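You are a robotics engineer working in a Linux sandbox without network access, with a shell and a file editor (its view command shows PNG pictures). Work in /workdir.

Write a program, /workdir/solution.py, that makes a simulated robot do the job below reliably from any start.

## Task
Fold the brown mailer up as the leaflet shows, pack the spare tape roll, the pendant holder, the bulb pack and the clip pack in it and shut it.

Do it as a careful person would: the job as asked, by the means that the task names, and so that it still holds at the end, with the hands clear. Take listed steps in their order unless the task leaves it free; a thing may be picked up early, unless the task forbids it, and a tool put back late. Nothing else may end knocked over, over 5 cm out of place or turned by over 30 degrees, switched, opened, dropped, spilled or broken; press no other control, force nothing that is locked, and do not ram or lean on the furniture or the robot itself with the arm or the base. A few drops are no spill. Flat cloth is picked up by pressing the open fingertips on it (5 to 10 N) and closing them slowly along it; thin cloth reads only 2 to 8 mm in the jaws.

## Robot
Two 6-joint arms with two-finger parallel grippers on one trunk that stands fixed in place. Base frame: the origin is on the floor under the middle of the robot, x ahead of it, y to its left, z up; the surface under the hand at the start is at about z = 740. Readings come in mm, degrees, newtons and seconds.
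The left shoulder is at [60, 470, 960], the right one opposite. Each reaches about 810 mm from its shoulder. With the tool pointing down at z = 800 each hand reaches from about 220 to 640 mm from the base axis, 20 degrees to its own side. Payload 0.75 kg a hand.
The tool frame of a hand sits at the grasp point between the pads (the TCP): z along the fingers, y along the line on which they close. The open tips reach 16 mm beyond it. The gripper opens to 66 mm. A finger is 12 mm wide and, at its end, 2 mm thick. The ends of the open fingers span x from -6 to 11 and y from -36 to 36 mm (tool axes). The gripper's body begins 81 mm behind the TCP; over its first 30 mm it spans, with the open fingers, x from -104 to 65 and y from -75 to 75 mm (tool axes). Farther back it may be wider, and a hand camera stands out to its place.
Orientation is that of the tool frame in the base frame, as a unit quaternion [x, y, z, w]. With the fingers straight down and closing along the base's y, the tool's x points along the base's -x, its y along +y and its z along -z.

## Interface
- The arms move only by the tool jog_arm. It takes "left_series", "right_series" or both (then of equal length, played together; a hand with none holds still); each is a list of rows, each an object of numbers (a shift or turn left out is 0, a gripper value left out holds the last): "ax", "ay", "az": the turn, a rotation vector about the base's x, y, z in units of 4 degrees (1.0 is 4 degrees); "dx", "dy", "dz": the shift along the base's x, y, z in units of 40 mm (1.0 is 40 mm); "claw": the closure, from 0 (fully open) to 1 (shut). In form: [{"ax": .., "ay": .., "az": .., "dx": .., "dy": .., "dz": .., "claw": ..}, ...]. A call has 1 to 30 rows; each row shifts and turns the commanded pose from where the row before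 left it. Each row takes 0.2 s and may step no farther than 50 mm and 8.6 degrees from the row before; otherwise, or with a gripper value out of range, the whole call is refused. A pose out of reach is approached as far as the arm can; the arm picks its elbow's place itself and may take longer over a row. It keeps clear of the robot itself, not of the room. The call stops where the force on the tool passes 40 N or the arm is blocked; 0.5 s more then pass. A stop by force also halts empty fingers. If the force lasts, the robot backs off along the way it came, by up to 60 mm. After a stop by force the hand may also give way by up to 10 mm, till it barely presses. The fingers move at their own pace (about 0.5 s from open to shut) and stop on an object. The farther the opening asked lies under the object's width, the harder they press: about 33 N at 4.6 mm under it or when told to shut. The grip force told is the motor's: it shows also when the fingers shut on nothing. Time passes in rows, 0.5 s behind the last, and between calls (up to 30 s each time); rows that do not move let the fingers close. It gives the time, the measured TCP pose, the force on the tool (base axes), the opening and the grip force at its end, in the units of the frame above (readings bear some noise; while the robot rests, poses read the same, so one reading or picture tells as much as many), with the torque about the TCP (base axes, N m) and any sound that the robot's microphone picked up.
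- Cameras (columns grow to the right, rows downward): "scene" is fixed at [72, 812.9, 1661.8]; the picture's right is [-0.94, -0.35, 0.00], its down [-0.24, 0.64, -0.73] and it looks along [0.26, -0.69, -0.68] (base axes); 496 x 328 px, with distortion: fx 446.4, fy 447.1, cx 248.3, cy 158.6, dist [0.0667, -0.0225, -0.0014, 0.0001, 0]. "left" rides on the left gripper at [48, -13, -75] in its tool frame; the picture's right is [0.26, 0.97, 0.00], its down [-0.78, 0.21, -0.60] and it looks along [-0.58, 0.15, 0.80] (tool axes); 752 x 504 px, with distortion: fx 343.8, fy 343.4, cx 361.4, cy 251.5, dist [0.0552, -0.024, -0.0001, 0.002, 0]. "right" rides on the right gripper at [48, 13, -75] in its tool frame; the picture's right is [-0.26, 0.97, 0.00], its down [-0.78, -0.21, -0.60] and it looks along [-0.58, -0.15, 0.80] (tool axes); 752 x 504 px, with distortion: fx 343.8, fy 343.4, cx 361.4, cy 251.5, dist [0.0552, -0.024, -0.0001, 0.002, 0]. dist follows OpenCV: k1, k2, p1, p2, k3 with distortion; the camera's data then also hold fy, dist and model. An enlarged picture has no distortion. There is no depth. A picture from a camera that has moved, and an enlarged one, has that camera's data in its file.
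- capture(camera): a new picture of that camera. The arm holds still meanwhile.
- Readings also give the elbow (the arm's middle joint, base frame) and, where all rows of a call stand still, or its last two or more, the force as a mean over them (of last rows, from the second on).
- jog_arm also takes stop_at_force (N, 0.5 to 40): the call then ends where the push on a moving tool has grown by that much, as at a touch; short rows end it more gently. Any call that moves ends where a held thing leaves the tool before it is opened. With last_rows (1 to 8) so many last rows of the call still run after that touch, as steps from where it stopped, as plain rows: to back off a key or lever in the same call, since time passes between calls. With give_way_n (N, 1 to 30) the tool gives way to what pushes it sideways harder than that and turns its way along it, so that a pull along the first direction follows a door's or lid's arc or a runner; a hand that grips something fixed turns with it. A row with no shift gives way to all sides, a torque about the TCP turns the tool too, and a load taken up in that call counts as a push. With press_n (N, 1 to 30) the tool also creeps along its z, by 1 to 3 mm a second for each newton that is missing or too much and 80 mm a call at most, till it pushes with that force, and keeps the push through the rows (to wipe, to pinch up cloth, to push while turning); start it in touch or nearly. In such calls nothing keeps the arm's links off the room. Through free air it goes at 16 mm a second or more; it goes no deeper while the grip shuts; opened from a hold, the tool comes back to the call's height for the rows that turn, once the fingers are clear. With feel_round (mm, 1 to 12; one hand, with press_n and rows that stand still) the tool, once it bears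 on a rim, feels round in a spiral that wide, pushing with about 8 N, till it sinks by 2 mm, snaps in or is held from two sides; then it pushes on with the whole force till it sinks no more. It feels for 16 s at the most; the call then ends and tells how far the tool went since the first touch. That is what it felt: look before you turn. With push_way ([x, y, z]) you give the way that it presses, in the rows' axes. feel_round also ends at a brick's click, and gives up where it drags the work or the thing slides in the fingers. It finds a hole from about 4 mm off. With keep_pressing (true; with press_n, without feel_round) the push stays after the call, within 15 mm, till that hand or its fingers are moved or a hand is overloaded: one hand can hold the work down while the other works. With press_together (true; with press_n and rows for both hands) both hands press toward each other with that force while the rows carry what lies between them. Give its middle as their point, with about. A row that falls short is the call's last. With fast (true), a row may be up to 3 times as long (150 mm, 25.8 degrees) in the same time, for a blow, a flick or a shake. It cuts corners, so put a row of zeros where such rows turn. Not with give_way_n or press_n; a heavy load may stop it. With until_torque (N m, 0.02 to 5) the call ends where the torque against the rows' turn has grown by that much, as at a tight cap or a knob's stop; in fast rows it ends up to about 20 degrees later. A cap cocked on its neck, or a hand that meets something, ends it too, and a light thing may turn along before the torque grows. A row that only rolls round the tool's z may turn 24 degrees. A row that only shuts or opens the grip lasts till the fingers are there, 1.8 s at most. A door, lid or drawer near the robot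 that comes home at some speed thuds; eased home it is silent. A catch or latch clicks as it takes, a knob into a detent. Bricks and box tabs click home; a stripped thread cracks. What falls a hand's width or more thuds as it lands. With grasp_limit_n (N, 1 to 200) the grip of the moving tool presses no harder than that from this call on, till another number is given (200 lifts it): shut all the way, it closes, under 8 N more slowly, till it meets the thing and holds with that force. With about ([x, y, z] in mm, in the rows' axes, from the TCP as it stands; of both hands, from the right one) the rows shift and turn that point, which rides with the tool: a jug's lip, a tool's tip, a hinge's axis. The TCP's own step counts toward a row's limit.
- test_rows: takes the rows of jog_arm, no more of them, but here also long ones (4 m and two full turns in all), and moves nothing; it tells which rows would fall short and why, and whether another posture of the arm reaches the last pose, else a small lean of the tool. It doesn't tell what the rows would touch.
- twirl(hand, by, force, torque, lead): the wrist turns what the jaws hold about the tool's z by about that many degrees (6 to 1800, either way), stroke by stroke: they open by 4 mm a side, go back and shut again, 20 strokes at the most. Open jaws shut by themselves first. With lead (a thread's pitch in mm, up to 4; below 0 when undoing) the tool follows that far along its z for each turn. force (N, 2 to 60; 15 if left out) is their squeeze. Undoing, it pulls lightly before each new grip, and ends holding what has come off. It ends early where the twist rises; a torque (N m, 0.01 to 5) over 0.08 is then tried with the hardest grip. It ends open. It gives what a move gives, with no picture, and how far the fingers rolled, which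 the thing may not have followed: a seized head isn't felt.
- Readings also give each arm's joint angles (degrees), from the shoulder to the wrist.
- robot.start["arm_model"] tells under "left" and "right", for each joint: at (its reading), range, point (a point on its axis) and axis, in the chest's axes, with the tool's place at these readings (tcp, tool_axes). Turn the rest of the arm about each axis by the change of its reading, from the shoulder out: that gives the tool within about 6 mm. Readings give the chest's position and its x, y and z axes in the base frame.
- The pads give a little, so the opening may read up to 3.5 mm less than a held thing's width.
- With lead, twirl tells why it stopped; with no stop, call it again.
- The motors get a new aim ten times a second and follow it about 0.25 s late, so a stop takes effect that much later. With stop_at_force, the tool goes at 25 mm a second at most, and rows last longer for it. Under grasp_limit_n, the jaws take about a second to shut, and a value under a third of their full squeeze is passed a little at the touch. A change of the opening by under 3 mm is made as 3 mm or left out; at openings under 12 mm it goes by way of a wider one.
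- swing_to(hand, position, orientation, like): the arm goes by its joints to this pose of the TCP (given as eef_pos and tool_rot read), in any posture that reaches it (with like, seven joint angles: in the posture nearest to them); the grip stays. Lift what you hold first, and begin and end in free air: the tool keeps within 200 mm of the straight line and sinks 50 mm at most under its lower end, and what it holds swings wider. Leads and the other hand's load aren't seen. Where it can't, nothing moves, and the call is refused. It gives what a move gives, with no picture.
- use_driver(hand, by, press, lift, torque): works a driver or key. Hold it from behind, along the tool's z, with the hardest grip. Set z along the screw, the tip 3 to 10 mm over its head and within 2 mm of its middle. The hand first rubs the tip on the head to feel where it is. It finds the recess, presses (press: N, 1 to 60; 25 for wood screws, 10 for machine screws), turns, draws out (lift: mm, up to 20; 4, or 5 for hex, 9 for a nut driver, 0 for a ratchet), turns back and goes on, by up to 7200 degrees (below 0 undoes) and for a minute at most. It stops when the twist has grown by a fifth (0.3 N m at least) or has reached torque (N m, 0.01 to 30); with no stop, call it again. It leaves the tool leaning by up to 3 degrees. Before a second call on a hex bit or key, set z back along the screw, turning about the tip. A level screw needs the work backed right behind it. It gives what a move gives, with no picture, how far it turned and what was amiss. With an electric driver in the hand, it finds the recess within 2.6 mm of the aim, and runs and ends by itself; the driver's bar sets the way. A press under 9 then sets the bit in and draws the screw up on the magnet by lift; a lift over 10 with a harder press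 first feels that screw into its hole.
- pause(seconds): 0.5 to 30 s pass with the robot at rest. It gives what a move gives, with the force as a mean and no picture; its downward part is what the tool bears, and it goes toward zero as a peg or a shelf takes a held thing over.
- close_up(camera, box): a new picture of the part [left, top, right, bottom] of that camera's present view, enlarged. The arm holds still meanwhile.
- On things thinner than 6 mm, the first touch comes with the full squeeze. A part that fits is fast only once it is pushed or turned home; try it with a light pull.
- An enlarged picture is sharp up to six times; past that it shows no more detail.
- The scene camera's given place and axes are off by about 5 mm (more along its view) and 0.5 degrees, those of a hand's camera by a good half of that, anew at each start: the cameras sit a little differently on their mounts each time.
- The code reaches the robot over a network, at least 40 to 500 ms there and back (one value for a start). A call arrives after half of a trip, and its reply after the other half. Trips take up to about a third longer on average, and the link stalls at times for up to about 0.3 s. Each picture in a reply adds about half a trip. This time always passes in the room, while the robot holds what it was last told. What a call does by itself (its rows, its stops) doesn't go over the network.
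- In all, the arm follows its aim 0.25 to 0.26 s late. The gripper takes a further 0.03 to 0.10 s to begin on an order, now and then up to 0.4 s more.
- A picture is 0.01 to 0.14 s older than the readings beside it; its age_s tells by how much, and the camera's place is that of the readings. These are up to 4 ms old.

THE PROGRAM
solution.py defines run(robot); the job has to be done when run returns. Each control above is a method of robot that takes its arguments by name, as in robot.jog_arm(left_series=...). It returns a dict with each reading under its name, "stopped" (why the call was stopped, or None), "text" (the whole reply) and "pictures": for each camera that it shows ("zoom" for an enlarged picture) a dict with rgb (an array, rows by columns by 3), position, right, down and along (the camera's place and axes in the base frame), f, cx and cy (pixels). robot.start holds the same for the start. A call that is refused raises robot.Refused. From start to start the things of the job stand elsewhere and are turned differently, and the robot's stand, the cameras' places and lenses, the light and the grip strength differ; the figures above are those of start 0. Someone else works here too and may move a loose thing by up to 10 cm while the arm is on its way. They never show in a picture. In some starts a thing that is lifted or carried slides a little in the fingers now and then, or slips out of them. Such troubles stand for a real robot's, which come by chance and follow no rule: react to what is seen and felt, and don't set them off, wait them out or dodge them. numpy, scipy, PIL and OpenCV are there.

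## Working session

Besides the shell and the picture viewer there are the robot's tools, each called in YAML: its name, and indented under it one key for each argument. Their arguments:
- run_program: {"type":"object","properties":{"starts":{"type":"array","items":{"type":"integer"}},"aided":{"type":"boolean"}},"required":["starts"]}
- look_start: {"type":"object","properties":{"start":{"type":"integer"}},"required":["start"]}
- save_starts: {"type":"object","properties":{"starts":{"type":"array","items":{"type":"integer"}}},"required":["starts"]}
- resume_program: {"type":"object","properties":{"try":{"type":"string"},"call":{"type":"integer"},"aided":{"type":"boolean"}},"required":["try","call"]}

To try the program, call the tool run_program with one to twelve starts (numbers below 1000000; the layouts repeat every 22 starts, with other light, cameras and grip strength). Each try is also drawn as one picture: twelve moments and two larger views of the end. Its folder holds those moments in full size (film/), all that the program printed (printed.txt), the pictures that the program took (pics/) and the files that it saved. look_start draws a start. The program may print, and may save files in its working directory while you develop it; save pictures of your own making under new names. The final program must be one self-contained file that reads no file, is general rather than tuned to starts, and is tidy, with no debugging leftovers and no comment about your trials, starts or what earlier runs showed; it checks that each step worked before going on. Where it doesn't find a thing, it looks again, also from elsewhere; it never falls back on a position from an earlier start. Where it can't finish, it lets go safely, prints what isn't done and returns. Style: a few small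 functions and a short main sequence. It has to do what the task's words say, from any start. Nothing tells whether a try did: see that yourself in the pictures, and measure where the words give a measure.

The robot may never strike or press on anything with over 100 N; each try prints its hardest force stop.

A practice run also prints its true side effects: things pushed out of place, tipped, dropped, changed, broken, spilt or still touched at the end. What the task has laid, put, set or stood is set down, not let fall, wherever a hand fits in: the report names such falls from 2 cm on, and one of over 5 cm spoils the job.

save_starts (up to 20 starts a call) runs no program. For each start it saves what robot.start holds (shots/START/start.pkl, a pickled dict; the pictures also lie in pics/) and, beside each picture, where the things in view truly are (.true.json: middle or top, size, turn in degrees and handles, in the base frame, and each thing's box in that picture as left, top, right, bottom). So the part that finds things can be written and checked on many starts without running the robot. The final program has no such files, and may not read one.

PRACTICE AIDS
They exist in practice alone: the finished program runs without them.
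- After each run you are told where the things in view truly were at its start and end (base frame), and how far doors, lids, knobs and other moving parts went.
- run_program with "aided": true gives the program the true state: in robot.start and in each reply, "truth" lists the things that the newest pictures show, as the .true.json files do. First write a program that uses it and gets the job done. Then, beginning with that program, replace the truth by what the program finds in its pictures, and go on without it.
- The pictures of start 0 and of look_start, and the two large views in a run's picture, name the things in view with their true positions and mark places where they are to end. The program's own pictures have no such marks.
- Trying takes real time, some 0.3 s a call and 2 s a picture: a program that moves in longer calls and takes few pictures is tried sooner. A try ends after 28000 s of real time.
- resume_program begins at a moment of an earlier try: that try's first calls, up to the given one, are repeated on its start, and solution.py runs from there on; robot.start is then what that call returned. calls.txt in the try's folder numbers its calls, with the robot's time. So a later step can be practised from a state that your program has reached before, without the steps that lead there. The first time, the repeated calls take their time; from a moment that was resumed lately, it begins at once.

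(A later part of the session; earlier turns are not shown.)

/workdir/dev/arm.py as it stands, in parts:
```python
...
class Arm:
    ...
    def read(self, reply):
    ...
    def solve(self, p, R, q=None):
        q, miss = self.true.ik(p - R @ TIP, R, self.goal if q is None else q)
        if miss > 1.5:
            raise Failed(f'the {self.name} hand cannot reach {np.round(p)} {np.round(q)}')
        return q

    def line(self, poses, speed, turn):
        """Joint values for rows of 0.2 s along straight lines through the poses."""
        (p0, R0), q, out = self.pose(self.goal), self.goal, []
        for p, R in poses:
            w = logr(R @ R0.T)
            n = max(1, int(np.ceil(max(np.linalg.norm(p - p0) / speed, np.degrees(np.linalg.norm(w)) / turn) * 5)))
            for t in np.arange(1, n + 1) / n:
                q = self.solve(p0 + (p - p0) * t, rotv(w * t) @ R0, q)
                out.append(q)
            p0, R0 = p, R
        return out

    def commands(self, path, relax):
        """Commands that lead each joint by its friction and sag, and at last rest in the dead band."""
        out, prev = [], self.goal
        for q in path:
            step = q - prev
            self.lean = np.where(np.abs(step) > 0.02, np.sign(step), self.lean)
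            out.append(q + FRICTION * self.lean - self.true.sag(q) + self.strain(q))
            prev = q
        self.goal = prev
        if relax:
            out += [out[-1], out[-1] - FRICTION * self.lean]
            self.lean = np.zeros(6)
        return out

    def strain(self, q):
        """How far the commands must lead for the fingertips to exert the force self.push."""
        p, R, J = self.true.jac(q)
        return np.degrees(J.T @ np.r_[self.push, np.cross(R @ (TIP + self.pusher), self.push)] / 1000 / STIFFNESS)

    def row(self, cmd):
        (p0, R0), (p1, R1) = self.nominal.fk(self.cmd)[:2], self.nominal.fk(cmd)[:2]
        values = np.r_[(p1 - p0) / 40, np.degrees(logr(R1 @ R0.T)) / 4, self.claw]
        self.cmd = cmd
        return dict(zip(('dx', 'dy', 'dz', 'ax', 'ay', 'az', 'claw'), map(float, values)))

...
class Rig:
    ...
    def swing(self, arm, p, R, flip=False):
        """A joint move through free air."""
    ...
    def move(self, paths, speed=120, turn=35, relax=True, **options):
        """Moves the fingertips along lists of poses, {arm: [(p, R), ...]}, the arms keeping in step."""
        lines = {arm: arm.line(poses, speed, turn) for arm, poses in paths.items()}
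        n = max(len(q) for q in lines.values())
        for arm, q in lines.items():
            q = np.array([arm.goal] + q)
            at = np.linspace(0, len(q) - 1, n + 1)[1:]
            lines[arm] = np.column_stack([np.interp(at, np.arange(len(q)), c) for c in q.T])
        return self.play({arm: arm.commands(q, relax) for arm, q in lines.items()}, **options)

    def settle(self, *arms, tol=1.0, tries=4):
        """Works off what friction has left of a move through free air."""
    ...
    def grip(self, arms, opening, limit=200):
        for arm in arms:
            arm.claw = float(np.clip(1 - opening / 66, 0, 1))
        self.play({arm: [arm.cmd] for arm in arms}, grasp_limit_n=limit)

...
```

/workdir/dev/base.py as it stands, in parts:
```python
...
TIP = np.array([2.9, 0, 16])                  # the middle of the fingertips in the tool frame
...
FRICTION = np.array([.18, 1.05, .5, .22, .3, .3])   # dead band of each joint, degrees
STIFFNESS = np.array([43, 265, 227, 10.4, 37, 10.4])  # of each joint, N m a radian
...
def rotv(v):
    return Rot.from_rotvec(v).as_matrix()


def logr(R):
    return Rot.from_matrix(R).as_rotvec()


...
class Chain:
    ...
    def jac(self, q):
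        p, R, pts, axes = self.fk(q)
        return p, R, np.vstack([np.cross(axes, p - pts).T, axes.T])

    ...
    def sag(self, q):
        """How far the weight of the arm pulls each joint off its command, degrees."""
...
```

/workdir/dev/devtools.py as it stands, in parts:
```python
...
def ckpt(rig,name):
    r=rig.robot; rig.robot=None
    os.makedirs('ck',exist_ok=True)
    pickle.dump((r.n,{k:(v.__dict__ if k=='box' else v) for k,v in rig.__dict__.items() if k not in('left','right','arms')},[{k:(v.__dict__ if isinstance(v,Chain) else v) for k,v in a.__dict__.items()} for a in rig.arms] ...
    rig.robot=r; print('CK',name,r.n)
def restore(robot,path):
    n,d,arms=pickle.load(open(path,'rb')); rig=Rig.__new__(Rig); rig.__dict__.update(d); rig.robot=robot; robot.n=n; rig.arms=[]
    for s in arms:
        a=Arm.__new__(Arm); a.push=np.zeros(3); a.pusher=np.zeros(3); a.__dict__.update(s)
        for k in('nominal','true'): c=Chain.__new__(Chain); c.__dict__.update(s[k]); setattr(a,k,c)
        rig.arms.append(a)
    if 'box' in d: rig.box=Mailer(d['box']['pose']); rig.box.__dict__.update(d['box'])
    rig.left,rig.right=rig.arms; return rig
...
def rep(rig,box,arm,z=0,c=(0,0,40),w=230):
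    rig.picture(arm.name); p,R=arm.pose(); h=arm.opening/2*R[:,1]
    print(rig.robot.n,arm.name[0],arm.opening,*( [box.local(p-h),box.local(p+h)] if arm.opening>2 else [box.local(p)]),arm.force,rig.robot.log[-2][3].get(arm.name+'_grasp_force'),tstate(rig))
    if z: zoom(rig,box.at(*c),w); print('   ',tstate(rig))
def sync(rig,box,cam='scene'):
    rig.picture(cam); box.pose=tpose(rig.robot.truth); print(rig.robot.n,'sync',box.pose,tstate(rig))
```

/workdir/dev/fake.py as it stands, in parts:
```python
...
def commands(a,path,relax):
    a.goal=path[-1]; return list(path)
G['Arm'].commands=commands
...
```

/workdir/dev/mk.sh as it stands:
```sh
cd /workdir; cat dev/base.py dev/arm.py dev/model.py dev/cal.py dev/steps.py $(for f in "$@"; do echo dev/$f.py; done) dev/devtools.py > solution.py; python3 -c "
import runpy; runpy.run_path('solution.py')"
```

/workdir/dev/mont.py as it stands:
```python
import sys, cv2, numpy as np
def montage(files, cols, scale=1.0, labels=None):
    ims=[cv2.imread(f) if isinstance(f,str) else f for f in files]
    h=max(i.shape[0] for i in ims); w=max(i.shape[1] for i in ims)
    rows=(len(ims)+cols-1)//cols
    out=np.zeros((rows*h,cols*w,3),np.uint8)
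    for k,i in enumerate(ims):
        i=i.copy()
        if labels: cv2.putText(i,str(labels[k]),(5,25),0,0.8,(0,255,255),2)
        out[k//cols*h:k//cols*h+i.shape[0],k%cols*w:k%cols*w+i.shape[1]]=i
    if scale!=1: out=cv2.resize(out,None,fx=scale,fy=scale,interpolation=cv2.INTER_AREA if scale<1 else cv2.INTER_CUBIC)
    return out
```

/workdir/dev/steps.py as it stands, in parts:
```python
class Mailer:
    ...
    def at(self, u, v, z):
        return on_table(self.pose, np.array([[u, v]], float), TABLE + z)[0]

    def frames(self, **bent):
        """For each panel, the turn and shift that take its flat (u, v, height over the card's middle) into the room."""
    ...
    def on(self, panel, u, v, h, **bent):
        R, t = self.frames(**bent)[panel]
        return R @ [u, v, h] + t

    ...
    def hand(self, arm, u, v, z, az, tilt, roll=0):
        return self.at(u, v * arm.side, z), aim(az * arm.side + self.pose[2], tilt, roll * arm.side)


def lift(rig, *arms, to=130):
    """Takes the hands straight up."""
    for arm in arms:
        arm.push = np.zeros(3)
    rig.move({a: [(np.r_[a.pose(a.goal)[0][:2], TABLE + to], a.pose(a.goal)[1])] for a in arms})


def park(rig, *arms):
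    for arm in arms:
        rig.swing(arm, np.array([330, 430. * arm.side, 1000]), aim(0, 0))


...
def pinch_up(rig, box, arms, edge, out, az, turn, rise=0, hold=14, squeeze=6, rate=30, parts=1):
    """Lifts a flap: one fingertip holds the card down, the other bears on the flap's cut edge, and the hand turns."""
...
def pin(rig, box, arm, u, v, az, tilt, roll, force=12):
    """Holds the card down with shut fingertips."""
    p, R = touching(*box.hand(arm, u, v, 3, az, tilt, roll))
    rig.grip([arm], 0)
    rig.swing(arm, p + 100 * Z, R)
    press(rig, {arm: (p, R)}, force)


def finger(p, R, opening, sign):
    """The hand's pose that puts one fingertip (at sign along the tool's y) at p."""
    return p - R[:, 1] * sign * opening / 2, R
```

```bash
cd /workdir && cat dev/m.py; python3 dev/m.py 032_start13 2 1.4 z; python3 -c "
from PIL import Image; print(Image.open('v/a.png').size)"
```

```text
import sys,glob,cv2; sys.path.insert(0,'/workdir/dev')
from mont import montage
run=glob.glob(f'/workdir/runs/{sys.argv[1]}_*')[0]; cols=int(sys.argv[2]); sc=float(sys.argv[3])
fs=sorted(glob.glob(run+'/pics/*.png')); sel=sys.argv[4:]
if sel==['z']: fs=[f for f in fs if 'zoom' in f]
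elif sel: fs=[f for f in fs if str(int(f.split('/')[-1].split('_')[0])) in sel]
cv2.imwrite('/workdir/v/a.png',montage(fs,cols,sc,[f.split('/')[-1][:-4] for f in fs]))
(1354, 907)Traceback (most recent call last):
  File "/workdir/dev/m.py", line 3, in <module>
    run=glob.glob(f'/workdir/runs/{sys.argv[1]}_*')[0]; cols=int(sys.argv[2]); sc=float(sys.argv[3])
        ~~~~~~~~~~~~~~~~~~~~~~~~~~~~~~~~~~~~~~~~~~~^^^
IndexError: list index out of range
```

View /workdir/v/a.png

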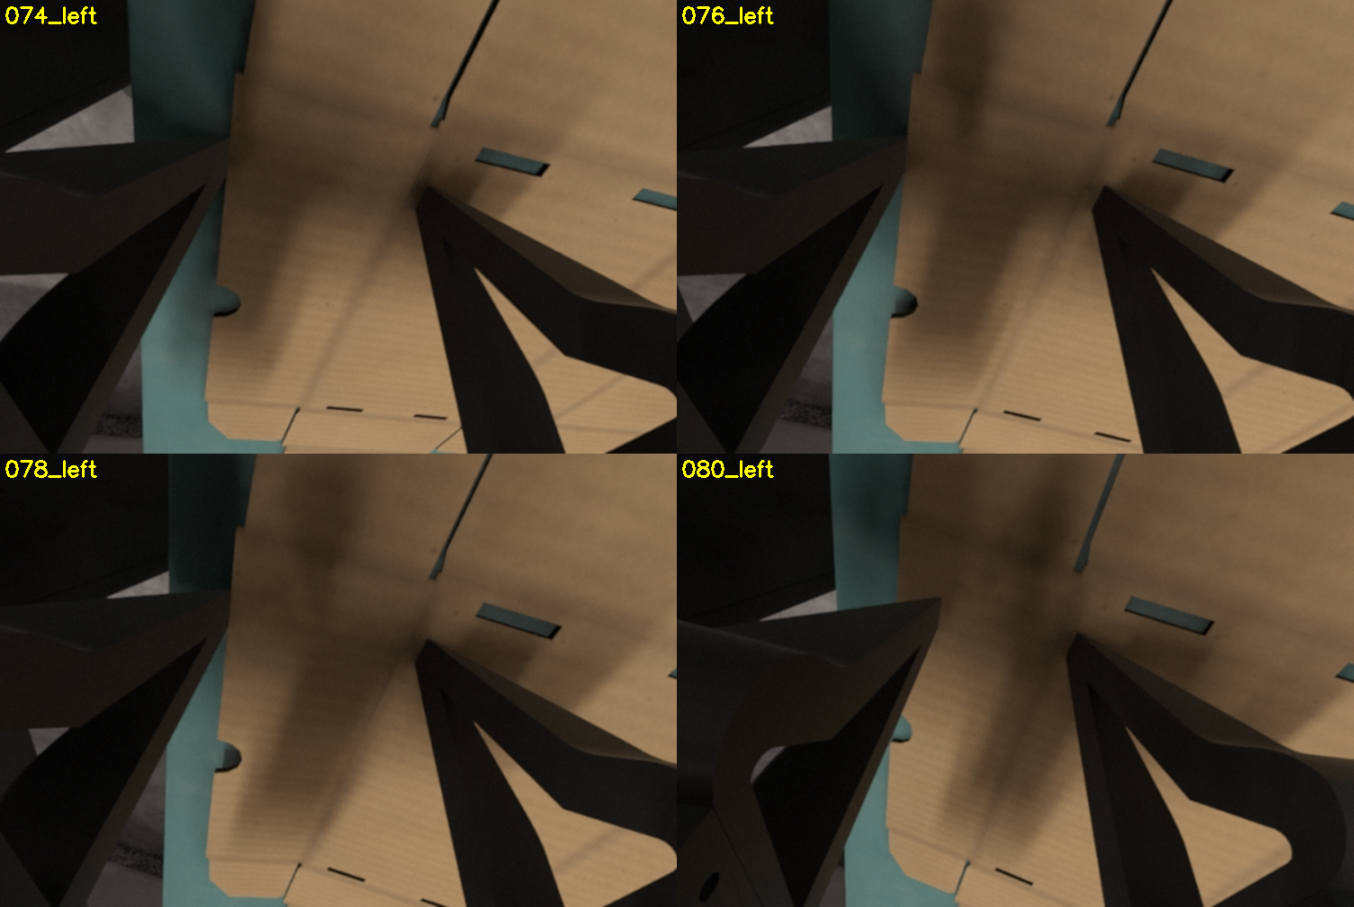

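```bash
cd /workdir && python3 dev/m.py 032 3 0.9 z
```

```text
(no output)
```

View /workdir/v/a.png

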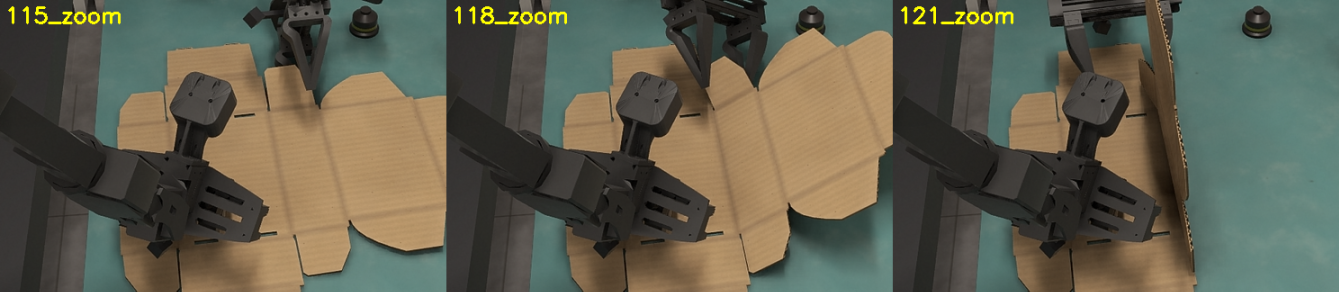

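```bash
cd /workdir
python3 - <<'E'
s=open('dev/arm.py').read()
a=s.index('    def line(self'); b=s.index('    def row(self')
s=s[:a]+'''    def line(self, poses, speed, turn):
        """Joint values and forces for rows of 0.2 s along straight lines through poses (p, R) or (p, R, force)."""
        (p0, R0), f0, q, out = self.pose(self.goal), self.push, self.goal, []
        for p, R, *f in poses:
            w, f = logr(R @ R0.T), f[0] if f else f0
            n = max(1, int(np.ceil(max(np.linalg.norm(p - p0) / speed, np.degrees(np.linalg.norm(w)) / turn) * 5)))
            for t in np.arange(1, n + 1) / n:
                q = self.solve(p0 + (p - p0) * t, rotv(w * t) @ R0, q)
                out.append(np.r_[q, f0 + (f - f0) * t])
            p0, R0, f0 = p, R, f
        return out

    def commands(self, path, relax):
        """Commands that lead each joint by its friction, sag and load, and at last rest in the dead band."""
        out = []
        for point in path:
            q, self.push = point[:6], point[6:]
            step, self.goal = q - self.goal, q
            self.lean = np.where(np.abs(step) > 0.02, np.sign(step), self.lean)
            out.append(q + FRICTION * self.lean - self.true.sag(q) + self.strain(q))
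        if relax:
            out += [out[-1], out[-1] - FRICTION * self.lean]
            self.lean = np.zeros(6)
        return out

    def strain(self, q):
        """How far the commands must lead for the fingertips to exert the force self.push."""
        p, R, J = self.true.jac(q)
        return np.degrees(J.T @ np.r_[self.push, np.cross(R @ (TIP + self.pusher), self.push)] / 1000 / STIFFNESS)

'''+s[b:]
s=s.replace("q = np.array([arm.goal] + q)","q = np.array([np.r_[arm.goal, arm.push]] + q)")
open('dev/arm.py','w').write(s)
s=open('dev/fake.py').read()
s=s.replace("a.goal=path[-1]; return list(path)","a.goal=path[-1][:6]; a.push=path[-1][6:]; return [p[:6] for p in path]")
open('dev/fake.py','w').write(s)
E
cat > dev/exp9.py <<'E'
def moment(length, angle):
    """About how hard a crease of that length resists at that angle, N mm."""
    return 0.017 * length * min(angle, 0.425 * angle + 7.5)
def scoop(rig,box,arm,wall,top,r=42):
    s=arm.side; w=1 if wall=='back' else -1
    def pose(v,a,h=-1.5,opening=66,tilt=60,load=1):
        R=box.hand(arm,0,0,0,-90,tilt,w*(-90+min(a,90))+(180 if w<0 else 0))[1]
        n=box.frames(**{wall:a})[wall][0][:,2]
        sign=-np.sign(R[:,1]@n); arm.pusher=Y*sign*opening/2
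        return (*finger(box.on(wall,w*(56.5+r),v*s,h,**{wall:a}),R,opening,sign),n*moment(182,a)/r*load)
    rig.grip([arm],66)
    p,R,_=pose(150,0,2)
    rig.swing(arm,p+60*Z,R)
    rig.move({arm:[(p+3*Z,R)]}); rig.settle(arm,tol=.7); rig.move({arm:[(p,R)]}); rig.settle(arm,tol=.7)
    rig.move({arm:[pose(130,0,2),pose(105,0,3),pose(80,3,1)]},speed=40,relax=False); rep(rig,box,arm)
    for a0,a1 in((10,45),(55,top)):
        rig.move({arm:[pose(80,a) for a in np.linspace(a0,a1,7)]},speed=60,relax=False); rep(rig,box,arm,a1>90)
    rest=.575*(top-13)
    rig.move({arm:[pose(82,a,load=.3) for a in np.linspace(top-10,rest,5)]+[pose(85,rest,-8,load=0),pose(165,rest,-8,load=0)]})
    rig.grip([arm],0); rep(rig,box,arm)
    rig.move({arm:[pose(165,rest,-22,0,50,0),pose(75,rest,-22,0,50,0)]}); rep(rig,box,arm,1)
    rig.move({arm:[pose(75,a,-3,0,50) for a in np.linspace(rest,124,7)]},speed=60,relax=False); rep(rig,box,arm,1)
    def down(a):
        p,R,_=pose(75,a,-4,0,50-(a-124)*.4)
        return p,R,-Z*moment(182,a)/r/max(-np.cos(np.radians(a)),.7)
    rig.move({arm:[down(128)]},relax=False); rep(rig,box,arm)
    other=rig.arms[s>0]; other.push=np.zeros(3); p,R=other.pose(other.goal)
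    rig.move({other:[(p+8*Z,R),(p+8*Z+box.at(-20,-130*s,30)-box.at(0,0,0),R)]}); rep(rig,box,arm)
    for a0,a1 in((130,145),(148,163)):
        rig.move({arm:[down(a) for a in np.linspace(a0,a1,4)]},speed=60,relax=False); rep(rig,box,arm,1)
    rig.move({arm:[(*down(a)[:2],down(a)[2]*k) for a,k in ((150,.6),(135,.3),(120,0))]+[pose(75,a,-4,0,50,0) for a in (105,90,75)]+[pose(170,75,-10,0,50,0)]})
    lift(rig,arm)
def main(robot):
    rig=restore(robot,'/workdir/runs/024_start13/ck_drag.pkl'); box=rig.box
    L,R=rig.arms
    pinch_up(rig,box,[L],(80,142.3),90,0,25); sync(rig,box,'left')
    pin(rig,box,R,-20,40,-45,50,90,14)
    ckpt(rig,'pin')
    scoop(rig,box,L,'back',122); sync(rig,box,'scene'); ckpt(rig,'back')
E
sh dev/mk.sh exp9; python3 dev/fake.py -q
```

```text
swing left [43. 39. 76.  2. 64. 42.]
swing right [  61.   21.  120. -137.   16.   60.]
swing left [ 21.  34. 107.  87.  53. -46.]
['main:599', 'scoop:588', 'move:239', 'line:157', 'solve:147'] sol.Failed: the right hand cannot reach [ 326. -151.  775.] [  51.   25.  140. -173.   38.   92.]
dry ok, rows 97 {('main:597/pin:555', 'platformr'): -24}
```

```bash
cd /workdir && sed -i 's/pin(rig,box,R,-20,40,-45,50,90,14)/pin(rig,box,R,-25,45,-75,40,0,14)/' dev/exp9.py; sh dev/mk.sh exp9; python3 dev/fake.py -q
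```

```text
swing left [43. 39. 76.  2. 64. 42.]
swing right [ 49.  21. 112.  61.  23. -78.]
swing left [ 21.  34. 107.  87.  53. -46.]
dry ok, rows 129 {}
```

resume_program:
  try: "024_start13"
  call: 48
  aided: true

```text
start 13: the program ran to its end; ended at 148 s after 63 calls; force stops 0; side effects: none; picture: runs/033_start13/film.png
truly, at the start (base frame, mm): brown mailer middle [342.0, -2.0, 741.0], turned -79.0 degrees; spare tape roll middle [335.0, 346.0, 748.0], turned 62.0 degrees; brown mailer inside top [346.0, -1.0, 743.0], turned -79.0 degrees; pendant holder middle [542.0, 233.0, 756.0], turned -69.0 degrees; bulb pack middle [413.0, -310.0, 755.0], turned -80.0 degrees; clip pack middle [509.0, -315.0, 751.0], turned -84.0 degrees; brown mailer right outer wall middle [366.0, -122.0, 741.0], turned to -0.0 degrees (shut 90.0, open 0.0); brown mailer right front ear middle [282.0, -131.0, 741.0], turned to -0.0 degrees (shut 90.0, open 0.0); brown mailer right wall top middle [372.0, -154.0, 741.0], turned to 0.0 degrees (shut 90.0, open 0.0); brown mailer right inner wall middle [378.0, -185.0, 741.0], turned to 0.0 degrees (shut 90.0, open 0.0); brown mailer right back ear middle [447.0, -98.0, 741.0], turned to 0.0 degrees (shut 90.0, open 0.0); brown mailer front wall middle [259.0, -18.0, 741.0], turned to 0.0 degrees (shut 90.0, open 0.0); brown mailer back wall middle [427.0, 14.0, 741.0], turned to -0.0 degrees (shut 90.0, open 0.0); brown mailer right lid wing middle [529.0, -71.0, 741.0], turned to 0.0 degrees (shut 90.0, open 0.0); brown mailer left front ear middle [238.0, 95.0, 741.0], turned to -0.0 degrees (shut 90.0, open 0.0); brown mailer left outer wall middle [319.0, 118.0, 741.0], turned to -0.0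 degrees (shut 90.0, open 0.0)
truly, at the end (base frame, mm): brown mailer middle [321.0, -61.0, 742.0], turned -77.0 degrees; spare tape roll middle [335.0, 346.0, 748.0], turned 62.0 degrees; brown mailer inside top [325.0, -60.0, 743.0], turned -77.0 degrees; pendant holder middle [542.0, 233.0, 756.0], turned -69.0 degrees; bulb pack middle [413.0, -310.0, 755.0], turned -80.0 degrees; clip pack middle [509.0, -315.0, 751.0], turned -84.0 degrees; brown mailer right outer wall middle [348.0, -180.0, 742.0], turned to 0.5 degrees (shut 90.0, open 0.0); brown mailer right wall top middle [355.0, -212.0, 742.0], turned to 0.0 degrees (shut 90.0, open 0.0); brown mailer right front ear middle [264.0, -192.0, 742.0], turned to 1.1 degrees (shut 90.0, open 0.0); brown mailer right inner wall middle [362.0, -243.0, 742.0], turned to -0.0 degrees (shut 90.0, open 0.0); brown mailer right back ear middle [418.0, -156.0, 763.0], turned to 0.0 degrees (shut 90.0, open 0.0); brown mailer left lid wing middle [424.0, 68.0, 829.0], turned to -4.4 degrees (shut 90.0, open 0.0); brown mailer front wall middle [238.0, -80.0, 742.0], turned to 0.1 degrees (shut 90.0, open 0.0); brown mailer right lid wing middle [469.0, -133.0, 830.0], turned to -1.1 degrees (shut 90.0, open 0.0); brown mailer back wall middle [394.0, -44.0, 764.0], turned to 50.4 degrees (shut 90.0, open 0.0); brown mailer left back ear middle [362.0, 65.0, 767.0], turned to 16.8 degrees (shut 90.0, open 0.0)
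truly, parts that move: brown mailer right outer wall turns from 90 (shut) to 0 (open) degrees: -0 at the start, -0 to 1.5 on the way, 0.5 at the end; brown mailer right front ear turns from 90 (shut) to 0 (open) degrees: -0 at the start, -0 to 1.4 on the way, 1.1 at the end; brown mailer right wall top turns from 90 (shut) to 0 (open) degrees: 0 at the start, 0 to 0 on the way, 0 at the end; brown mailer right inner wall turns from 90 (shut) to 0 (open) degrees: 0 at the start, 0 to 0 on the way, -0 at the end; brown mailer right back ear turns from 90 (shut) to 0 (open) degrees: 0 at the start, 0 to 0 on the way, 0 at the end; brown mailer front wall turns from 90 (shut) to 0 (open) degrees: 0 at the start, 0 to 0.1 on the way, 0.1 at the end; brown mailer back wall turns from 90 (shut) to 0 (open) degrees: -0 at the start, -0 to 105.4 on the way, 50.4 at the end; brown mailer right lid wing turns from 90 (shut) to 0 (open) degrees: 0 at the start, -1.1 to 0 on the way, -1.1 at the end
60 l 63.3 [80.9 79.5  2.4] [ 81.1 142.7  -0.5] [ 2.5 -2.3 19.6] 7.1 M[355, 0, 742] y3 t0 
62 l 60.8 [80.9 78.8  2.9] [ 81.  134.7  26.9] [-6.6 11.9 18.2] 4.9 M[355, 0, 742] y3 t0 bearL=32
65 sync [354.1  -0.5   3.1] M[354, -1, 742] y3 t0 bearL=10
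CK pin 74
84 l 65.7 [100.8  53.2  58.5] [104.2  86.5   2. ] [-4.1  9.   1.9] 2.5 M[357, -1, 741] y2 t0 back=4 bearL=29
86 l 65.9 [45.2 64.  61.4] [90.3 89.  20.4] [  9.7   4.8 -10.8] 3.1 M[356, -1, 742] y2 t0 back=36 bearL=27
88 l 65.9 [-31.1  81.5  37.9] [34.8 79.5 39.8] [16.3  2.1  7.2] 2.9 M[346, 3, 742] y9 t0 back=105 bearL=12 outerL=-1 topL=1
    M[346, 3, 742] y9 t0 back=105 bearL=12 outerL=-1 topL=1
92 l 0.0 [ 52.9 157.2  48.3] [ 2.3  0.4 -1.8] 21.0 M[346, 3, 741] y9 t0 back=48 bearL=12 topL=1 wingL=1
94 l 0.0 [101.8  79.8  30.5] [ 1.7  5.1 -0.7] 21.6 M[360, -4, 741] y-1 t0 back=58 bearL=37 topL=1 wingL=2
    M[360, -4, 741] y-1 t0 back=58 bearL=37 topL=1 wingL=2
97 l 0.0 [50.1 88.  40.2] [18.4 12.2  1.3] 21.9 M[352, 0, 744] y4 t1 back=103 bearL=31 fearR=1 outerL=-6 outerR=2 topL=5 wingL=-19
    M[352, 0, 744] y4 t1 back=103 bearL=31 fearR=1 outerL=-6 outerR=2 topL=5 wingL=-19
100 l 0.0 [51.4 88.9 39.1] [ 5.6 10.8  5.6] 21.5 M[352, 0, 743] y4 t1 back=101 bearL=31 fearR=1 outerL=-4 outerR=1 topL=3 wingL=-19
102 l 0.0 [36.2 78.7 38.3] [-1.9  0.6 -0.1] 21.1 M[331, -22, 743] y11 t1 back=80 bearL=26 fearR=1 lid=3 outerL=-2 topL=1 wingL=-11
104 l 0.0 [24.2 80.  24.9] [-1.2  1.7  0.7] 20.9 M[317, -37, 742] y16 t0 back=68 bearL=17 fearR=1 lid=2 topL=1 wingL=-4
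    M[317, -38, 742] y17 t0 back=68 bearL=17 fearR=1 lid=2 topL=1 wingL=-4
107 l 0.0 [16.1 80.5 10.2] [-3.4  4.8  3.3] 20.9 M[305, -58, 742] y21 t0 back=57 bearL=17 fearR=1 topL=1 wingL=-4
    M[304, -59, 742] y21 t0 back=57 bearL=17 fearR=1 topL=1 wingL=-4
111 sync [320.9 -60.7  12.7] M[321, -61, 742] y13 t0 back=50 bearL=17 fearR=1 wingL=-4 wingR=-1
CK back 111
```

```bash
cd /workdir && python3 dev/m.py 033 3 0.9 z
```

```text
(no output)
```

View /workdir/v/a.png

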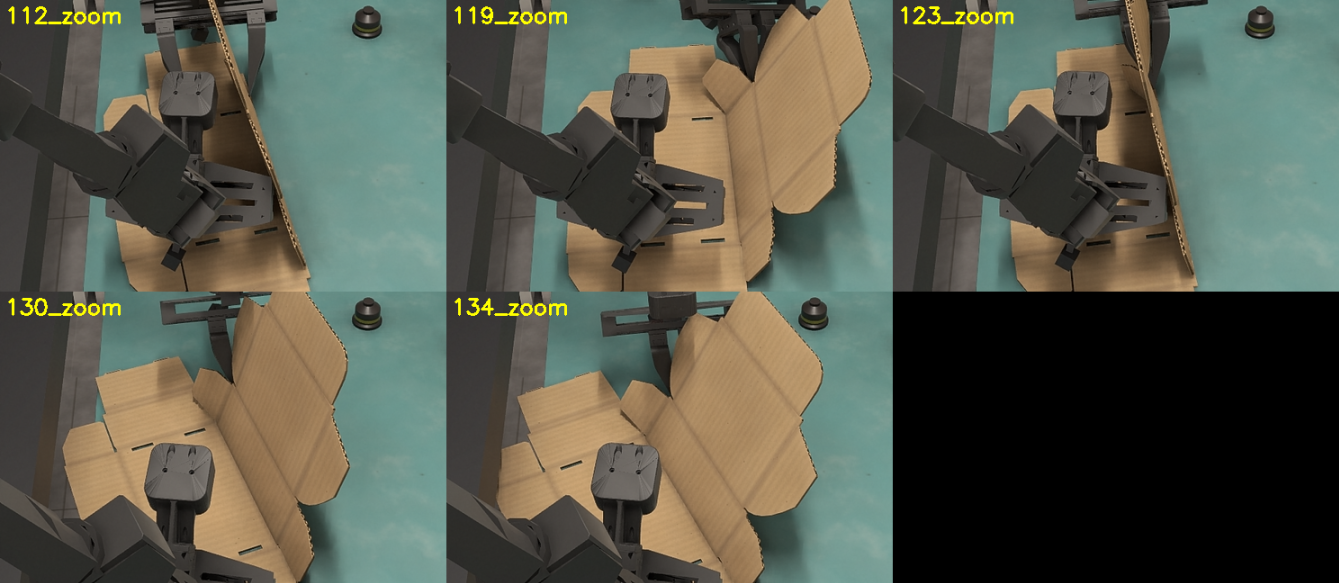

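```bash
cd /workdir
cat > dev/exp9.py <<'E'
def moment(length, angle):
    """About how hard a crease of that length resists at that angle, N mm."""
    return 0.017 * length * min(angle, 0.425 * angle + 7.5)
def unpin(rig,box,arm):
    arm.push=np.zeros(3); p,R=arm.pose(arm.goal)
    rig.move({arm:[(p+10*Z,R),(p+10*Z+box.at(-10,150*arm.side,60)-box.at(0,0,0),R)]})
def fold_wall(rig,box,arm,other,wall,top=163,r=36,v=103):
    s=arm.side; w=1 if wall=='back' else -1; ear=wall[0]+'ear'+'RL'[s>0]; OP=30
    pinch_up(rig,box,[arm],(w*80,142.3),90,0,25); sync(rig,box,arm.name)
    pin(rig,box,other,0,30,-75,40,0,12)
    def scoop(vv,a,h,tilt,opening=OP):
        R=box.hand(arm,0,0,0,-90,tilt,-90+w*a)[1]
        n=box.frames(**{wall:a})[wall][0][:,2]
        return (*finger(box.on(wall,w*(56.5+r),vv*s,h,**{wall:a}),R,opening,-np.sign(R[:,1]@n)),n*moment(182,a)/r)
    rig.grip([arm],OP)
    p,R,_=scoop(150,0,2,57)
    rig.swing(arm,p+60*Z,R,flip=w<0)
    rig.move({arm:[(p+3*Z,R)]}); rig.settle(arm,tol=.7); rig.move({arm:[(p,R)]}); rig.settle(arm,tol=.7)
    rig.move({arm:[scoop(130,0,2,57),scoop(v-4,0,5,57)]+[scoop(v-4,a,4,57-a/9) for a in np.linspace(8,65,7)]},speed=40,relax=False); rep(rig,box,arm)
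    R=scoop(v,65,0,50)[1]
    F=box.frames(**{wall:65})[wall][0]; b=F.T@-R[:,2]; e0=np.degrees(np.arctan2(b[2],abs(b[1])))
    E=box.frames(**{wall:65,ear:e0})[ear][0]; Rl=E.T@R
    def held(a,e):
        return box.on(ear,w*(56.5+r),v*s,0,**{wall:a,ear:e}),box.frames(**{wall:a,ear:e})[ear][0]@Rl,-Z*moment(182,a)/113
    arm.claw=1
    rig.move({arm:[held(65,e0)]},relax=False); rig.grip([arm],0); rep(rig,box,arm); print(e0)
    unpin(rig,box,other)
    e=lambda a:np.interp(a,[65,100,165],[e0,0,-28])
    for a0,a1 in((75,120),(128,145),(150,top)):
        rig.move({arm:[held(a,e(a)) for a in np.linspace(a0,a1,5)]},speed=60,relax=False); rep(rig,box,arm,a1>150)
    rig.move({arm:[held(a,e(a)) for a in np.linspace(top-10,84,8)]},speed=60,relax=False); rep(rig,box,arm)
    p,R,_=held(84,e(84)); arm.push=np.zeros(3); rig.grip([arm],25)
    rig.move({arm:[(p-55*R[:,2],R)]}); lift(rig,arm); sync(rig,box,'scene')
def main(robot):
    rig=restore(robot,'/workdir/runs/024_start13/ck_drag.pkl'); box=rig.box
    L,R=rig.arms
    fold_wall(rig,box,L,R,'back'); ckpt(rig,'back')
    park(rig,L)
    fold_wall(rig,box,L,R,'front'); ckpt(rig,'front')
E
sh dev/mk.sh exp9; python3 dev/fake.py -q
```

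```text
swing left [43. 39. 76.  2. 64. 42.]
swing right [ 48.  25. 105.  55.  25. -73.]
swing left [ 21.  34. 108.  85.  51. -47.]
19.52546471439179
['main:597', 'fold_wall:590', 'move:239', 'line:157', 'solve:147'] sol.Failed: the left hand cannot reach [398. 104. 777.] [  32.   35.  117.  111.   40. -173.]
dry ok, rows 70 {}
```

```bash
cd /workdir && sed -i 's/flip=w<0/flip=w>0/' dev/exp9.py; sh dev/mk.sh exp9; python3 dev/fake.py -q
```

```text
swing left [43. 39. 76.  2. 64. 42.]
swing right [ 48.  25. 105.  55.  25. -73.]
swing left [ 21.  34. 108. -95. -50. 133.]
19.52546471439179
swing left [  8. -15. 114.  -0.  82.   5.]
swing left [ 59.  24. 104.   1.  51.  58.]
swing right [ 48.  25. 105.  55.  25. -73.]
swing left [ 39.  20. 144. 121.  47. -76.]
19.52546471439178
dry ok, rows 228 {('main:597/fold_wall:590', 'tablel'): 0, ('main:599/fold_wall:578', 'platforml'): -1, ('main:599/fold_wall:579', 'platforml'): 0}
```

```bash
cd /workdir && sed -i 's/r=36,v=103/r=34,v=103/' dev/exp9.py; sh dev/mk.sh exp9
```

```text
(no output)
```

resume_program:
  try: "024_start13"
  call: 48
  aided: true

```text
start 13: the program ran to its end; ended at 227 s after 109 calls; force stops 0; side effects: none; picture: runs/034_start13/film.png
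truly, at the start (base frame, mm): brown mailer middle [342.0, -2.0, 741.0], turned -79.0 degrees; spare tape roll middle [335.0, 346.0, 748.0], turned 62.0 degrees; brown mailer inside top [346.0, -1.0, 743.0], turned -79.0 degrees; pendant holder middle [542.0, 233.0, 756.0], turned -69.0 degrees; bulb pack middle [413.0, -310.0, 755.0], turned -80.0 degrees; clip pack middle [509.0, -315.0, 751.0], turned -84.0 degrees; brown mailer right outer wall middle [366.0, -122.0, 741.0], turned to -0.0 degrees (shut 90.0, open 0.0); brown mailer right front ear middle [282.0, -131.0, 741.0], turned to -0.0 degrees (shut 90.0, open 0.0); brown mailer right wall top middle [372.0, -154.0, 741.0], turned to 0.0 degrees (shut 90.0, open 0.0); brown mailer right inner wall middle [378.0, -185.0, 741.0], turned to 0.0 degrees (shut 90.0, open 0.0); brown mailer right back ear middle [447.0, -98.0, 741.0], turned to 0.0 degrees (shut 90.0, open 0.0); brown mailer front wall middle [259.0, -18.0, 741.0], turned to 0.0 degrees (shut 90.0, open 0.0); brown mailer back wall middle [427.0, 14.0, 741.0], turned to -0.0 degrees (shut 90.0, open 0.0); brown mailer right lid wing middle [529.0, -71.0, 741.0], turned to 0.0 degrees (shut 90.0, open 0.0); brown mailer left front ear middle [238.0, 95.0, 741.0], turned to -0.0 degrees (shut 90.0, open 0.0); brown mailer left outer wall middle [319.0, 118.0, 741.0], turned to -0.0 degrees (shut 90.0, open 0.0)
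truly, at the end (base frame, mm): brown mailer middle [353.0, -5.0, 741.0], turned -87.0 degrees; spare tape roll middle [335.0, 346.0, 748.0], turned 62.0 degrees; brown mailer inside top [357.0, -5.0, 743.0], turned -87.0 degrees; pendant holder middle [542.0, 233.0, 756.0], turned -69.0 degrees; bulb pack middle [413.0, -310.0, 755.0], turned -80.0 degrees; clip pack middle [509.0, -315.0, 751.0], turned -84.0 degrees; brown mailer right inner wall middle [362.0, -192.0, 742.0], turned to -0.0 degrees (shut 90.0, open 0.0); brown mailer right wall top middle [361.0, -160.0, 742.0], turned to 0.0 degrees (shut 90.0, open 0.0); brown mailer right outer wall middle [359.0, -128.0, 742.0], turned to 0.0 degrees (shut 90.0, open 0.0); brown mailer right front ear middle [275.0, -124.0, 742.0], turned to 0.0 degrees (shut 90.0, open 0.0); brown mailer left front ear middle [264.0, 99.0, 758.0], turned to 39.6 degrees (shut 90.0, open 0.0); brown mailer right back ear middle [443.0, -116.0, 742.0], turned to 0.0 degrees (shut 90.0, open 0.0); brown mailer left wall top middle [346.0, 149.0, 742.0], turned to -0.0 degrees (shut 90.0, open 0.0); brown mailer left inner wall middle [344.0, 181.0, 741.0], turned to 0.0 degrees (shut 90.0, open 0.0); brown mailer left outer wall middle [347.0, 117.0, 742.0], turned to 0.0 degrees (shut 90.0, open 0.0); brown mailer left back ear middle [432.0, 109.0, 756.0], turned to 35.6 degrees (shut 90.0, open 0.0)
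truly, parts that move: brown mailer right outer wall turns from 90 (shut) to 0 (open) degrees: -0 at the start, -0 to -0 on the way, 0 at the end; brown mailer right front ear turns from 90 (shut) to 0 (open) degrees: -0 at the start, -0 to -0 on the way, 0 at the end; brown mailer right wall top turns from 90 (shut) to 0 (open) degrees: 0 at the start, 0 to 0 on the way, 0 at the end; brown mailer right inner wall turns from 90 (shut) to 0 (open) degrees: 0 at the start, 0 to 0 on the way, -0 at the end; brown mailer right back ear turns from 90 (shut) to 0 (open) degrees: 0 at the start, 0 to 0 on the way, 0 at the end; brown mailer front wall turns from 90 (shut) to 0 (open) degrees: 0 at the start, 0 to 0.5 on the way, 0.3 at the end; brown mailer back wall turns from 90 (shut) to 0 (open) degrees: -0 at the start, -0 to 0.1 on the way, -0 at the end; brown mailer right lid wing turns from 90 (shut) to 0 (open) degrees: 0 at the start, 0 to 0 on the way, 0 at the end
60 l 64.0 [80.5 78.8  2.4] [ 81.  142.8  -0.5] [ 0.5 -0.6 18.2] 3.8 M[355, 0, 742] y3 t0 
62 l 61.6 [80.7 78.2  2.9] [ 80.8 134.7  27.4] [-5.4 12.3 18. ] 6.3 M[355, 0, 742] y3 t0 bearL=32
65 sync [354.4  -0.3   3.3] M[354, 0, 742] y3 t0 bearL=11
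83 l 30.6 [24.7 84.1 42.6] [52.6 91.3 32.5] [ 5.6 -1.4 -5.3] 0.4 M[354, -1, 741] y3 t0 bearL=84
86 l 0.0 [ 65.5 103.5  33.3] [-3.3  2.1  2.9] 17.8 M[354, -1, 741] y3 t0 bearL=42
19.525464714391784
89 l 0.0 [ 39.8 107.2  27.1] [ 4.1 -2.3 -5.7] 18.4 M[353, -2, 741] y3 t0 bearL=38
91 l 0.0 [ 29.1 104.9  20.3] [ 1.5 -0.9  2.7] 18.8 M[353, -2, 741] y3 t0 bearL=38
93 l 0.0 [ 24.9 101.9  19.8] [-2.9  3.4 18.5] 18.2 M[354, -5, 742] y3 t0 bearL=38
    M[354, -5, 742] y3 t0 bearL=38
96 l 0.0 [ 58.6 103.6  33.3] [-3.3  1.9  2.8] 18.3 M[353, -5, 742] y3 t0 bearL=38
100 sync [353.   -4.3   3.1] M[353, -4, 742] y3 t0 bearL=36
CK back 100
113 l 62.7 [-80.1  79.9   2.4] [-80.1 142.5  -0.5] [-3.1  5.3 20.2] 7.8 M[353, -4, 742] y3 t0 bearL=36
115 l 60.4 [-80.3  79.5   3.1] [-80.4 134.5  27.9] [-2.4  9.1 18.9] 5.9 M[353, -4, 742] y3 t0 bearL=36 fearL=33
118 sync [353.1  -4.    3.1] M[353, -4, 742] y3 t0 bearL=36 fearL=11
140 l 30.4 [-21.1  95.2  47.7] [-49.1 101.6  37.7] [-1.3  1.8 -4.9] 0.3 M[354, -4, 741] y3 t0 bearL=36 fearL=75
143 l 0.0 [-68.  104.1  34.9] [ 3.5 -2.6 -4.1] 19.3 M[354, -4, 741] y3 t0 fearL=41
19.525464714391788
146 l 0.0 [-40.8 104.   29.6] [-3.4  2.8  3.7] 18.9 M[353, -5, 742] y3 t0 bearL=36 fearL=41
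148 l 0.0 [-31.6 104.1  21.9] [-3.5  1.6  2.5] 19.2 M[353, -5, 742] y3 t0 bearL=36 fearL=41
150 l 0.0 [-26.  103.3  16.7] [-6.6  2.   7.3] 19.2 M[353, -5, 742] y3 t0 bearL=36 fearL=41
    M[353, -5, 742] y3 t0 bearL=36 fearL=41
153 l 0.0 [-59.3 103.7  33.3] [ 3.6 -2.4 -5.9] 18.8 M[353, -5, 741] y3 t0 bearL=36 fearL=40
157 sync [353.4  -5.3   2.8] M[353, -5, 741] y3 t0 bearL=36 fearL=40
CK front 157
```

```bash
cd /workdir && python3 - <<'E'
s=open('dev/exp9.py').read()
s=s.replace("r=34,v=103","r=34,v=98")
s=s.replace("scoop(v-4,0,5,57)]+[scoop(v-4,a,4,57-a/9) for a","scoop(100,0,3,60),scoop(80,3,1,60)]+[scoop(80,a,0,60-a/6.5) for a").replace("0,2,57)","0,2,60)")
s=s.replace("""    arm.claw=1
    rig.move({arm:[held(65,e0)]},relax=False); rig.grip([arm],0)""","""    arm.claw=1-12/66
    rig.move({arm:[scoop(82,65,-1.5,50,12),scoop(v,65,-1.5,50,12)]},relax=False); rep(rig,box,arm)
    arm.claw=1
    rig.move({arm:[held(65,e0)[:2]]},relax=False)""")
s=s.replace("    unpin(rig,box,other)\n","    rig.move({arm:[held(75,e0-5)]},relax=False); unpin(rig,box,other)\n")
open('dev/exp9.py','w').write(s)
E
sh dev/mk.sh exp9; python3 dev/fake.py
```

```text
19.52546471439179
19.52546471439178
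dry ok, rows 236 {('main:599/fold_wall:578', 'tablel'): -3, ('main:599/fold_wall:579', 'tablel'): -3, ('main:599/fold_wall:592', 'tablel'): -3, ('main:601/fold_wall:578', 'tablel'): -3, ('main:601/fold_wall:579', 'tablel'): -3, ('main:601/fold_wall:592', 'tablel'): -3}
```

resume_program:
  try: "024_start13"
  call: 48
  aided: true

```text
start 13: the program ran to its end; ended at 226 s after 112 calls; force stops 1, the hardest at 53 N; side effects: none; picture: runs/035_start13/film.png
truly, at the start (base frame, mm): brown mailer middle [342.0, -2.0, 741.0], turned -79.0 degrees; spare tape roll middle [335.0, 346.0, 748.0], turned 62.0 degrees; brown mailer inside top [346.0, -1.0, 743.0], turned -79.0 degrees; pendant holder middle [542.0, 233.0, 756.0], turned -69.0 degrees; bulb pack middle [413.0, -310.0, 755.0], turned -80.0 degrees; clip pack middle [509.0, -315.0, 751.0], turned -84.0 degrees; brown mailer right outer wall middle [366.0, -122.0, 741.0], turned to -0.0 degrees (shut 90.0, open 0.0); brown mailer right front ear middle [282.0, -131.0, 741.0], turned to -0.0 degrees (shut 90.0, open 0.0); brown mailer right wall top middle [372.0, -154.0, 741.0], turned to 0.0 degrees (shut 90.0, open 0.0); brown mailer right inner wall middle [378.0, -185.0, 741.0], turned to 0.0 degrees (shut 90.0, open 0.0); brown mailer right back ear middle [447.0, -98.0, 741.0], turned to 0.0 degrees (shut 90.0, open 0.0); brown mailer front wall middle [259.0, -18.0, 741.0], turned to 0.0 degrees (shut 90.0, open 0.0); brown mailer back wall middle [427.0, 14.0, 741.0], turned to -0.0 degrees (shut 90.0, open 0.0); brown mailer right lid wing middle [529.0, -71.0, 741.0], turned to 0.0 degrees (shut 90.0, open 0.0); brown mailer left front ear middle [238.0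, 95.0, 741.0], turned to -0.0 degrees (shut 90.0, open 0.0); brown mailer left outer wall middle [319.0, 118.0, 741.0], turned to -0.0 degrees (shut 90.0, open 0.0)
truly, at the end (base frame, mm): brown mailer middle [363.0, 7.0, 741.0], turned -82.0 degrees; spare tape roll middle [335.0, 346.0, 748.0], turned 62.0 degrees; brown mailer inside top [367.0, 7.0, 743.0], turned -82.0 degrees; pendant holder middle [542.0, 233.0, 756.0], turned -69.0 degrees; bulb pack middle [413.0, -310.0, 755.0], turned -80.0 degrees; clip pack middle [509.0, -315.0, 751.0], turned -84.0 degrees; brown mailer right inner wall middle [390.0, -178.0, 742.0], turned to 0.0 degrees (shut 90.0, open 0.0); brown mailer right wall top middle [386.0, -147.0, 742.0], turned to 0.1 degrees (shut 90.0, open 0.0); brown mailer right lid wing middle [469.0, -82.0, 850.0], turned to 0.0 degrees (shut 90.0, open 0.0); brown mailer right outer wall middle [381.0, -115.0, 742.0], turned to 0.1 degrees (shut 90.0, open 0.0); brown mailer right back ear middle [447.0, -97.0, 767.0], turned to -6.6 degrees (shut 90.0, open 0.0); brown mailer left front ear middle [263.0, 108.0, 744.0], turned to 6.3 degrees (shut 90.0, open 0.0); brown mailer left wall top middle [340.0, 160.0, 742.0], turned to -0.0 degrees (shut 90.0, open 0.0); brown mailer left inner wall middle [335.0, 191.0, 741.0], turned to 0.0 degrees (shut 90.0, open 0.0); brown mailer left outer wall middle [345.0, 128.0, 742.0], turned to 0.0 degrees (shut 90.0, open 0.0); brown mailer right front ear middle [296.0, -119.0, 742.0], turned to 0.7 degrees (shut 90.0, open 0.0)
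truly, parts that move: brown mailer right outer wall turns from 90 (shut) to 0 (open) degrees: -0 at the start, -0 to 0.3 on the way, 0.1 at the end; brown mailer right front ear turns from 90 (shut) to 0 (open) degrees: -0 at the start, -0 to 0.8 on the way, 0.7 at the end; brown mailer right wall top turns from 90 (shut) to 0 (open) degrees: 0 at the start, 0 to 0.1 on the way, 0.1 at the end; brown mailer right inner wall turns from 90 (shut) to 0 (open) degrees: 0 at the start, 0 to 0 on the way, 0 at the end; brown mailer right back ear turns from 90 (shut) to 0 (open) degrees: 0 at the start, -19.5 to 0 on the way, -6.6 at the end; brown mailer front wall turns from 90 (shut) to 0 (open) degrees: 0 at the start, -0.1 to 1 on the way, 0 at the end; brown mailer back wall turns from 90 (shut) to 0 (open) degrees: -0 at the start, -0 to 145.5 on the way, 71.5 at the end; brown mailer right lid wing turns from 90 (shut) to 0 (open) degrees: 0 at the start, 0 to 0 on the way, 0 at the end
M[363, 5, 751] y7 t5 back=90 bearL=1 outerL=3 topL=2 wingL=2
105 sync [361.2   5.7   8.3] M[361, 6, 741] y8 t0 bearL=-6 bearR=-7 lid=1 topL=1 wingL=1
CK back 105
116 l 52.8 [-79.6  89.8   3.3] [-79.4 142.5   1.6] [-2.3  8.5 30.9] 4.6 M[362, 6, 742] y8 t0 bearL=-6 bearR=-7 topL=1
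118 l 50.5 [-80.   90.3   2.9] [-80.4 136.3  23.9] [-5.3 14.3 20.4] 5.7 M[363, 6, 742] y9 t0 bearL=-6 bearR=-7 fearL=25 topL=1
121 sync [362.5   6.6   8.5] M[362, 7, 742] y9 t0 bearL=-6 bearR=-7 fearL=6 topL=1
  ! 131 left hand out of reach, approached as far as the arm can: row 1 (row 1: the arm would meet the robot's body; short by 6.0 mm and 1.0 degrees)
  ! 132 left hand out of reach, approached as far as the arm can: row 1 (row 1: the arm would meet the robot's body; short by 8.0 mm and 1.0 degrees)
  ! 136 left hand out of reach, approached as far as the arm can: row 1 (row 1: the arm would meet the robot's body; short by 6.0 mm and 1.0 degrees)
  ! 137 left hand out of reach, approached as far as the arm can: row 1 (row 1: the arm would meet the robot's body; short by 11.0 mm and 1.0 degrees)
  ! 138 left hand out of reach, approached as far as the arm can: row 1 (row 1: the arm would meet the robot's body; short by 11.0 mm and 1.0 degrees)
  ! 139 left hand out of reach, approached as far as the arm can: row 1 (row 1: the arm would meet the robot's body; short by 10.0 mm and 1.0 degrees)
  !stopped 140 stopped in row 3 (left hand): the force on the tool passed its limit at 53 N (the readings are from after the stop); the commanded pose is now the measured one
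141 l 29.4 [-88.2 134.9  32.2] [-88.7 149.5   6.8] [ 1.   0.1 -0.9] 0.1 M[363, 7, 741] y9 t0 back=72 bearR=-7 fearL=6 topL=1
143 l 11.6 [-46.6  97.3  36.9] [-57.3  99.9  33.1] [ 2.7 -4.2 -5.6] 0.0 M[363, 7, 741] y9 t0 back=72 bearL=-6 bearR=-7 fearL=6 topL=1
145 l 0.0 [-53.4  99.8  36.6] [ 4.2 -2.7 -4.1] 21.4 M[363, 7, 741] y9 t0 back=72 bearL=-6 bearR=-7 fearL=6 topL=1
19.52546471439178
149 l 0.0 [-41.9 100.6  27. ] [-4.1  1.4  3.3] 21.1 M[363, 7, 741] y9 t0 bearL=-6 bearR=-7 fearL=6 topL=1
151 l 0.0 [-32.8 100.9  18.4] [-3.8  2.1  3.4] 20.7 M[363, 7, 741] y9 t0 bearL=-6 bearR=-7 fearL=6 topL=1
153 l 0.0 [-25.   98.5  16.7] [-4.8  3.5 12.3] 20.9 M[363, 7, 742] y9 t0 bearL=-6 bearR=-7 fearL=6
    M[363, 7, 742] y9 t0 bearL=-6 bearR=-7 fearL=6
156 l 0.0 [-61.5 100.9  31.5] [ 3.5 -2.3 -5.7] 21.1 M[363, 7, 741] y8 t0 bearL=-6 bearR=-7 fearL=6
160 sync [362.7   6.7   8.3] M[363, 7, 741] y8 t0 bearR=-7 fearL=6
CK front 160
```

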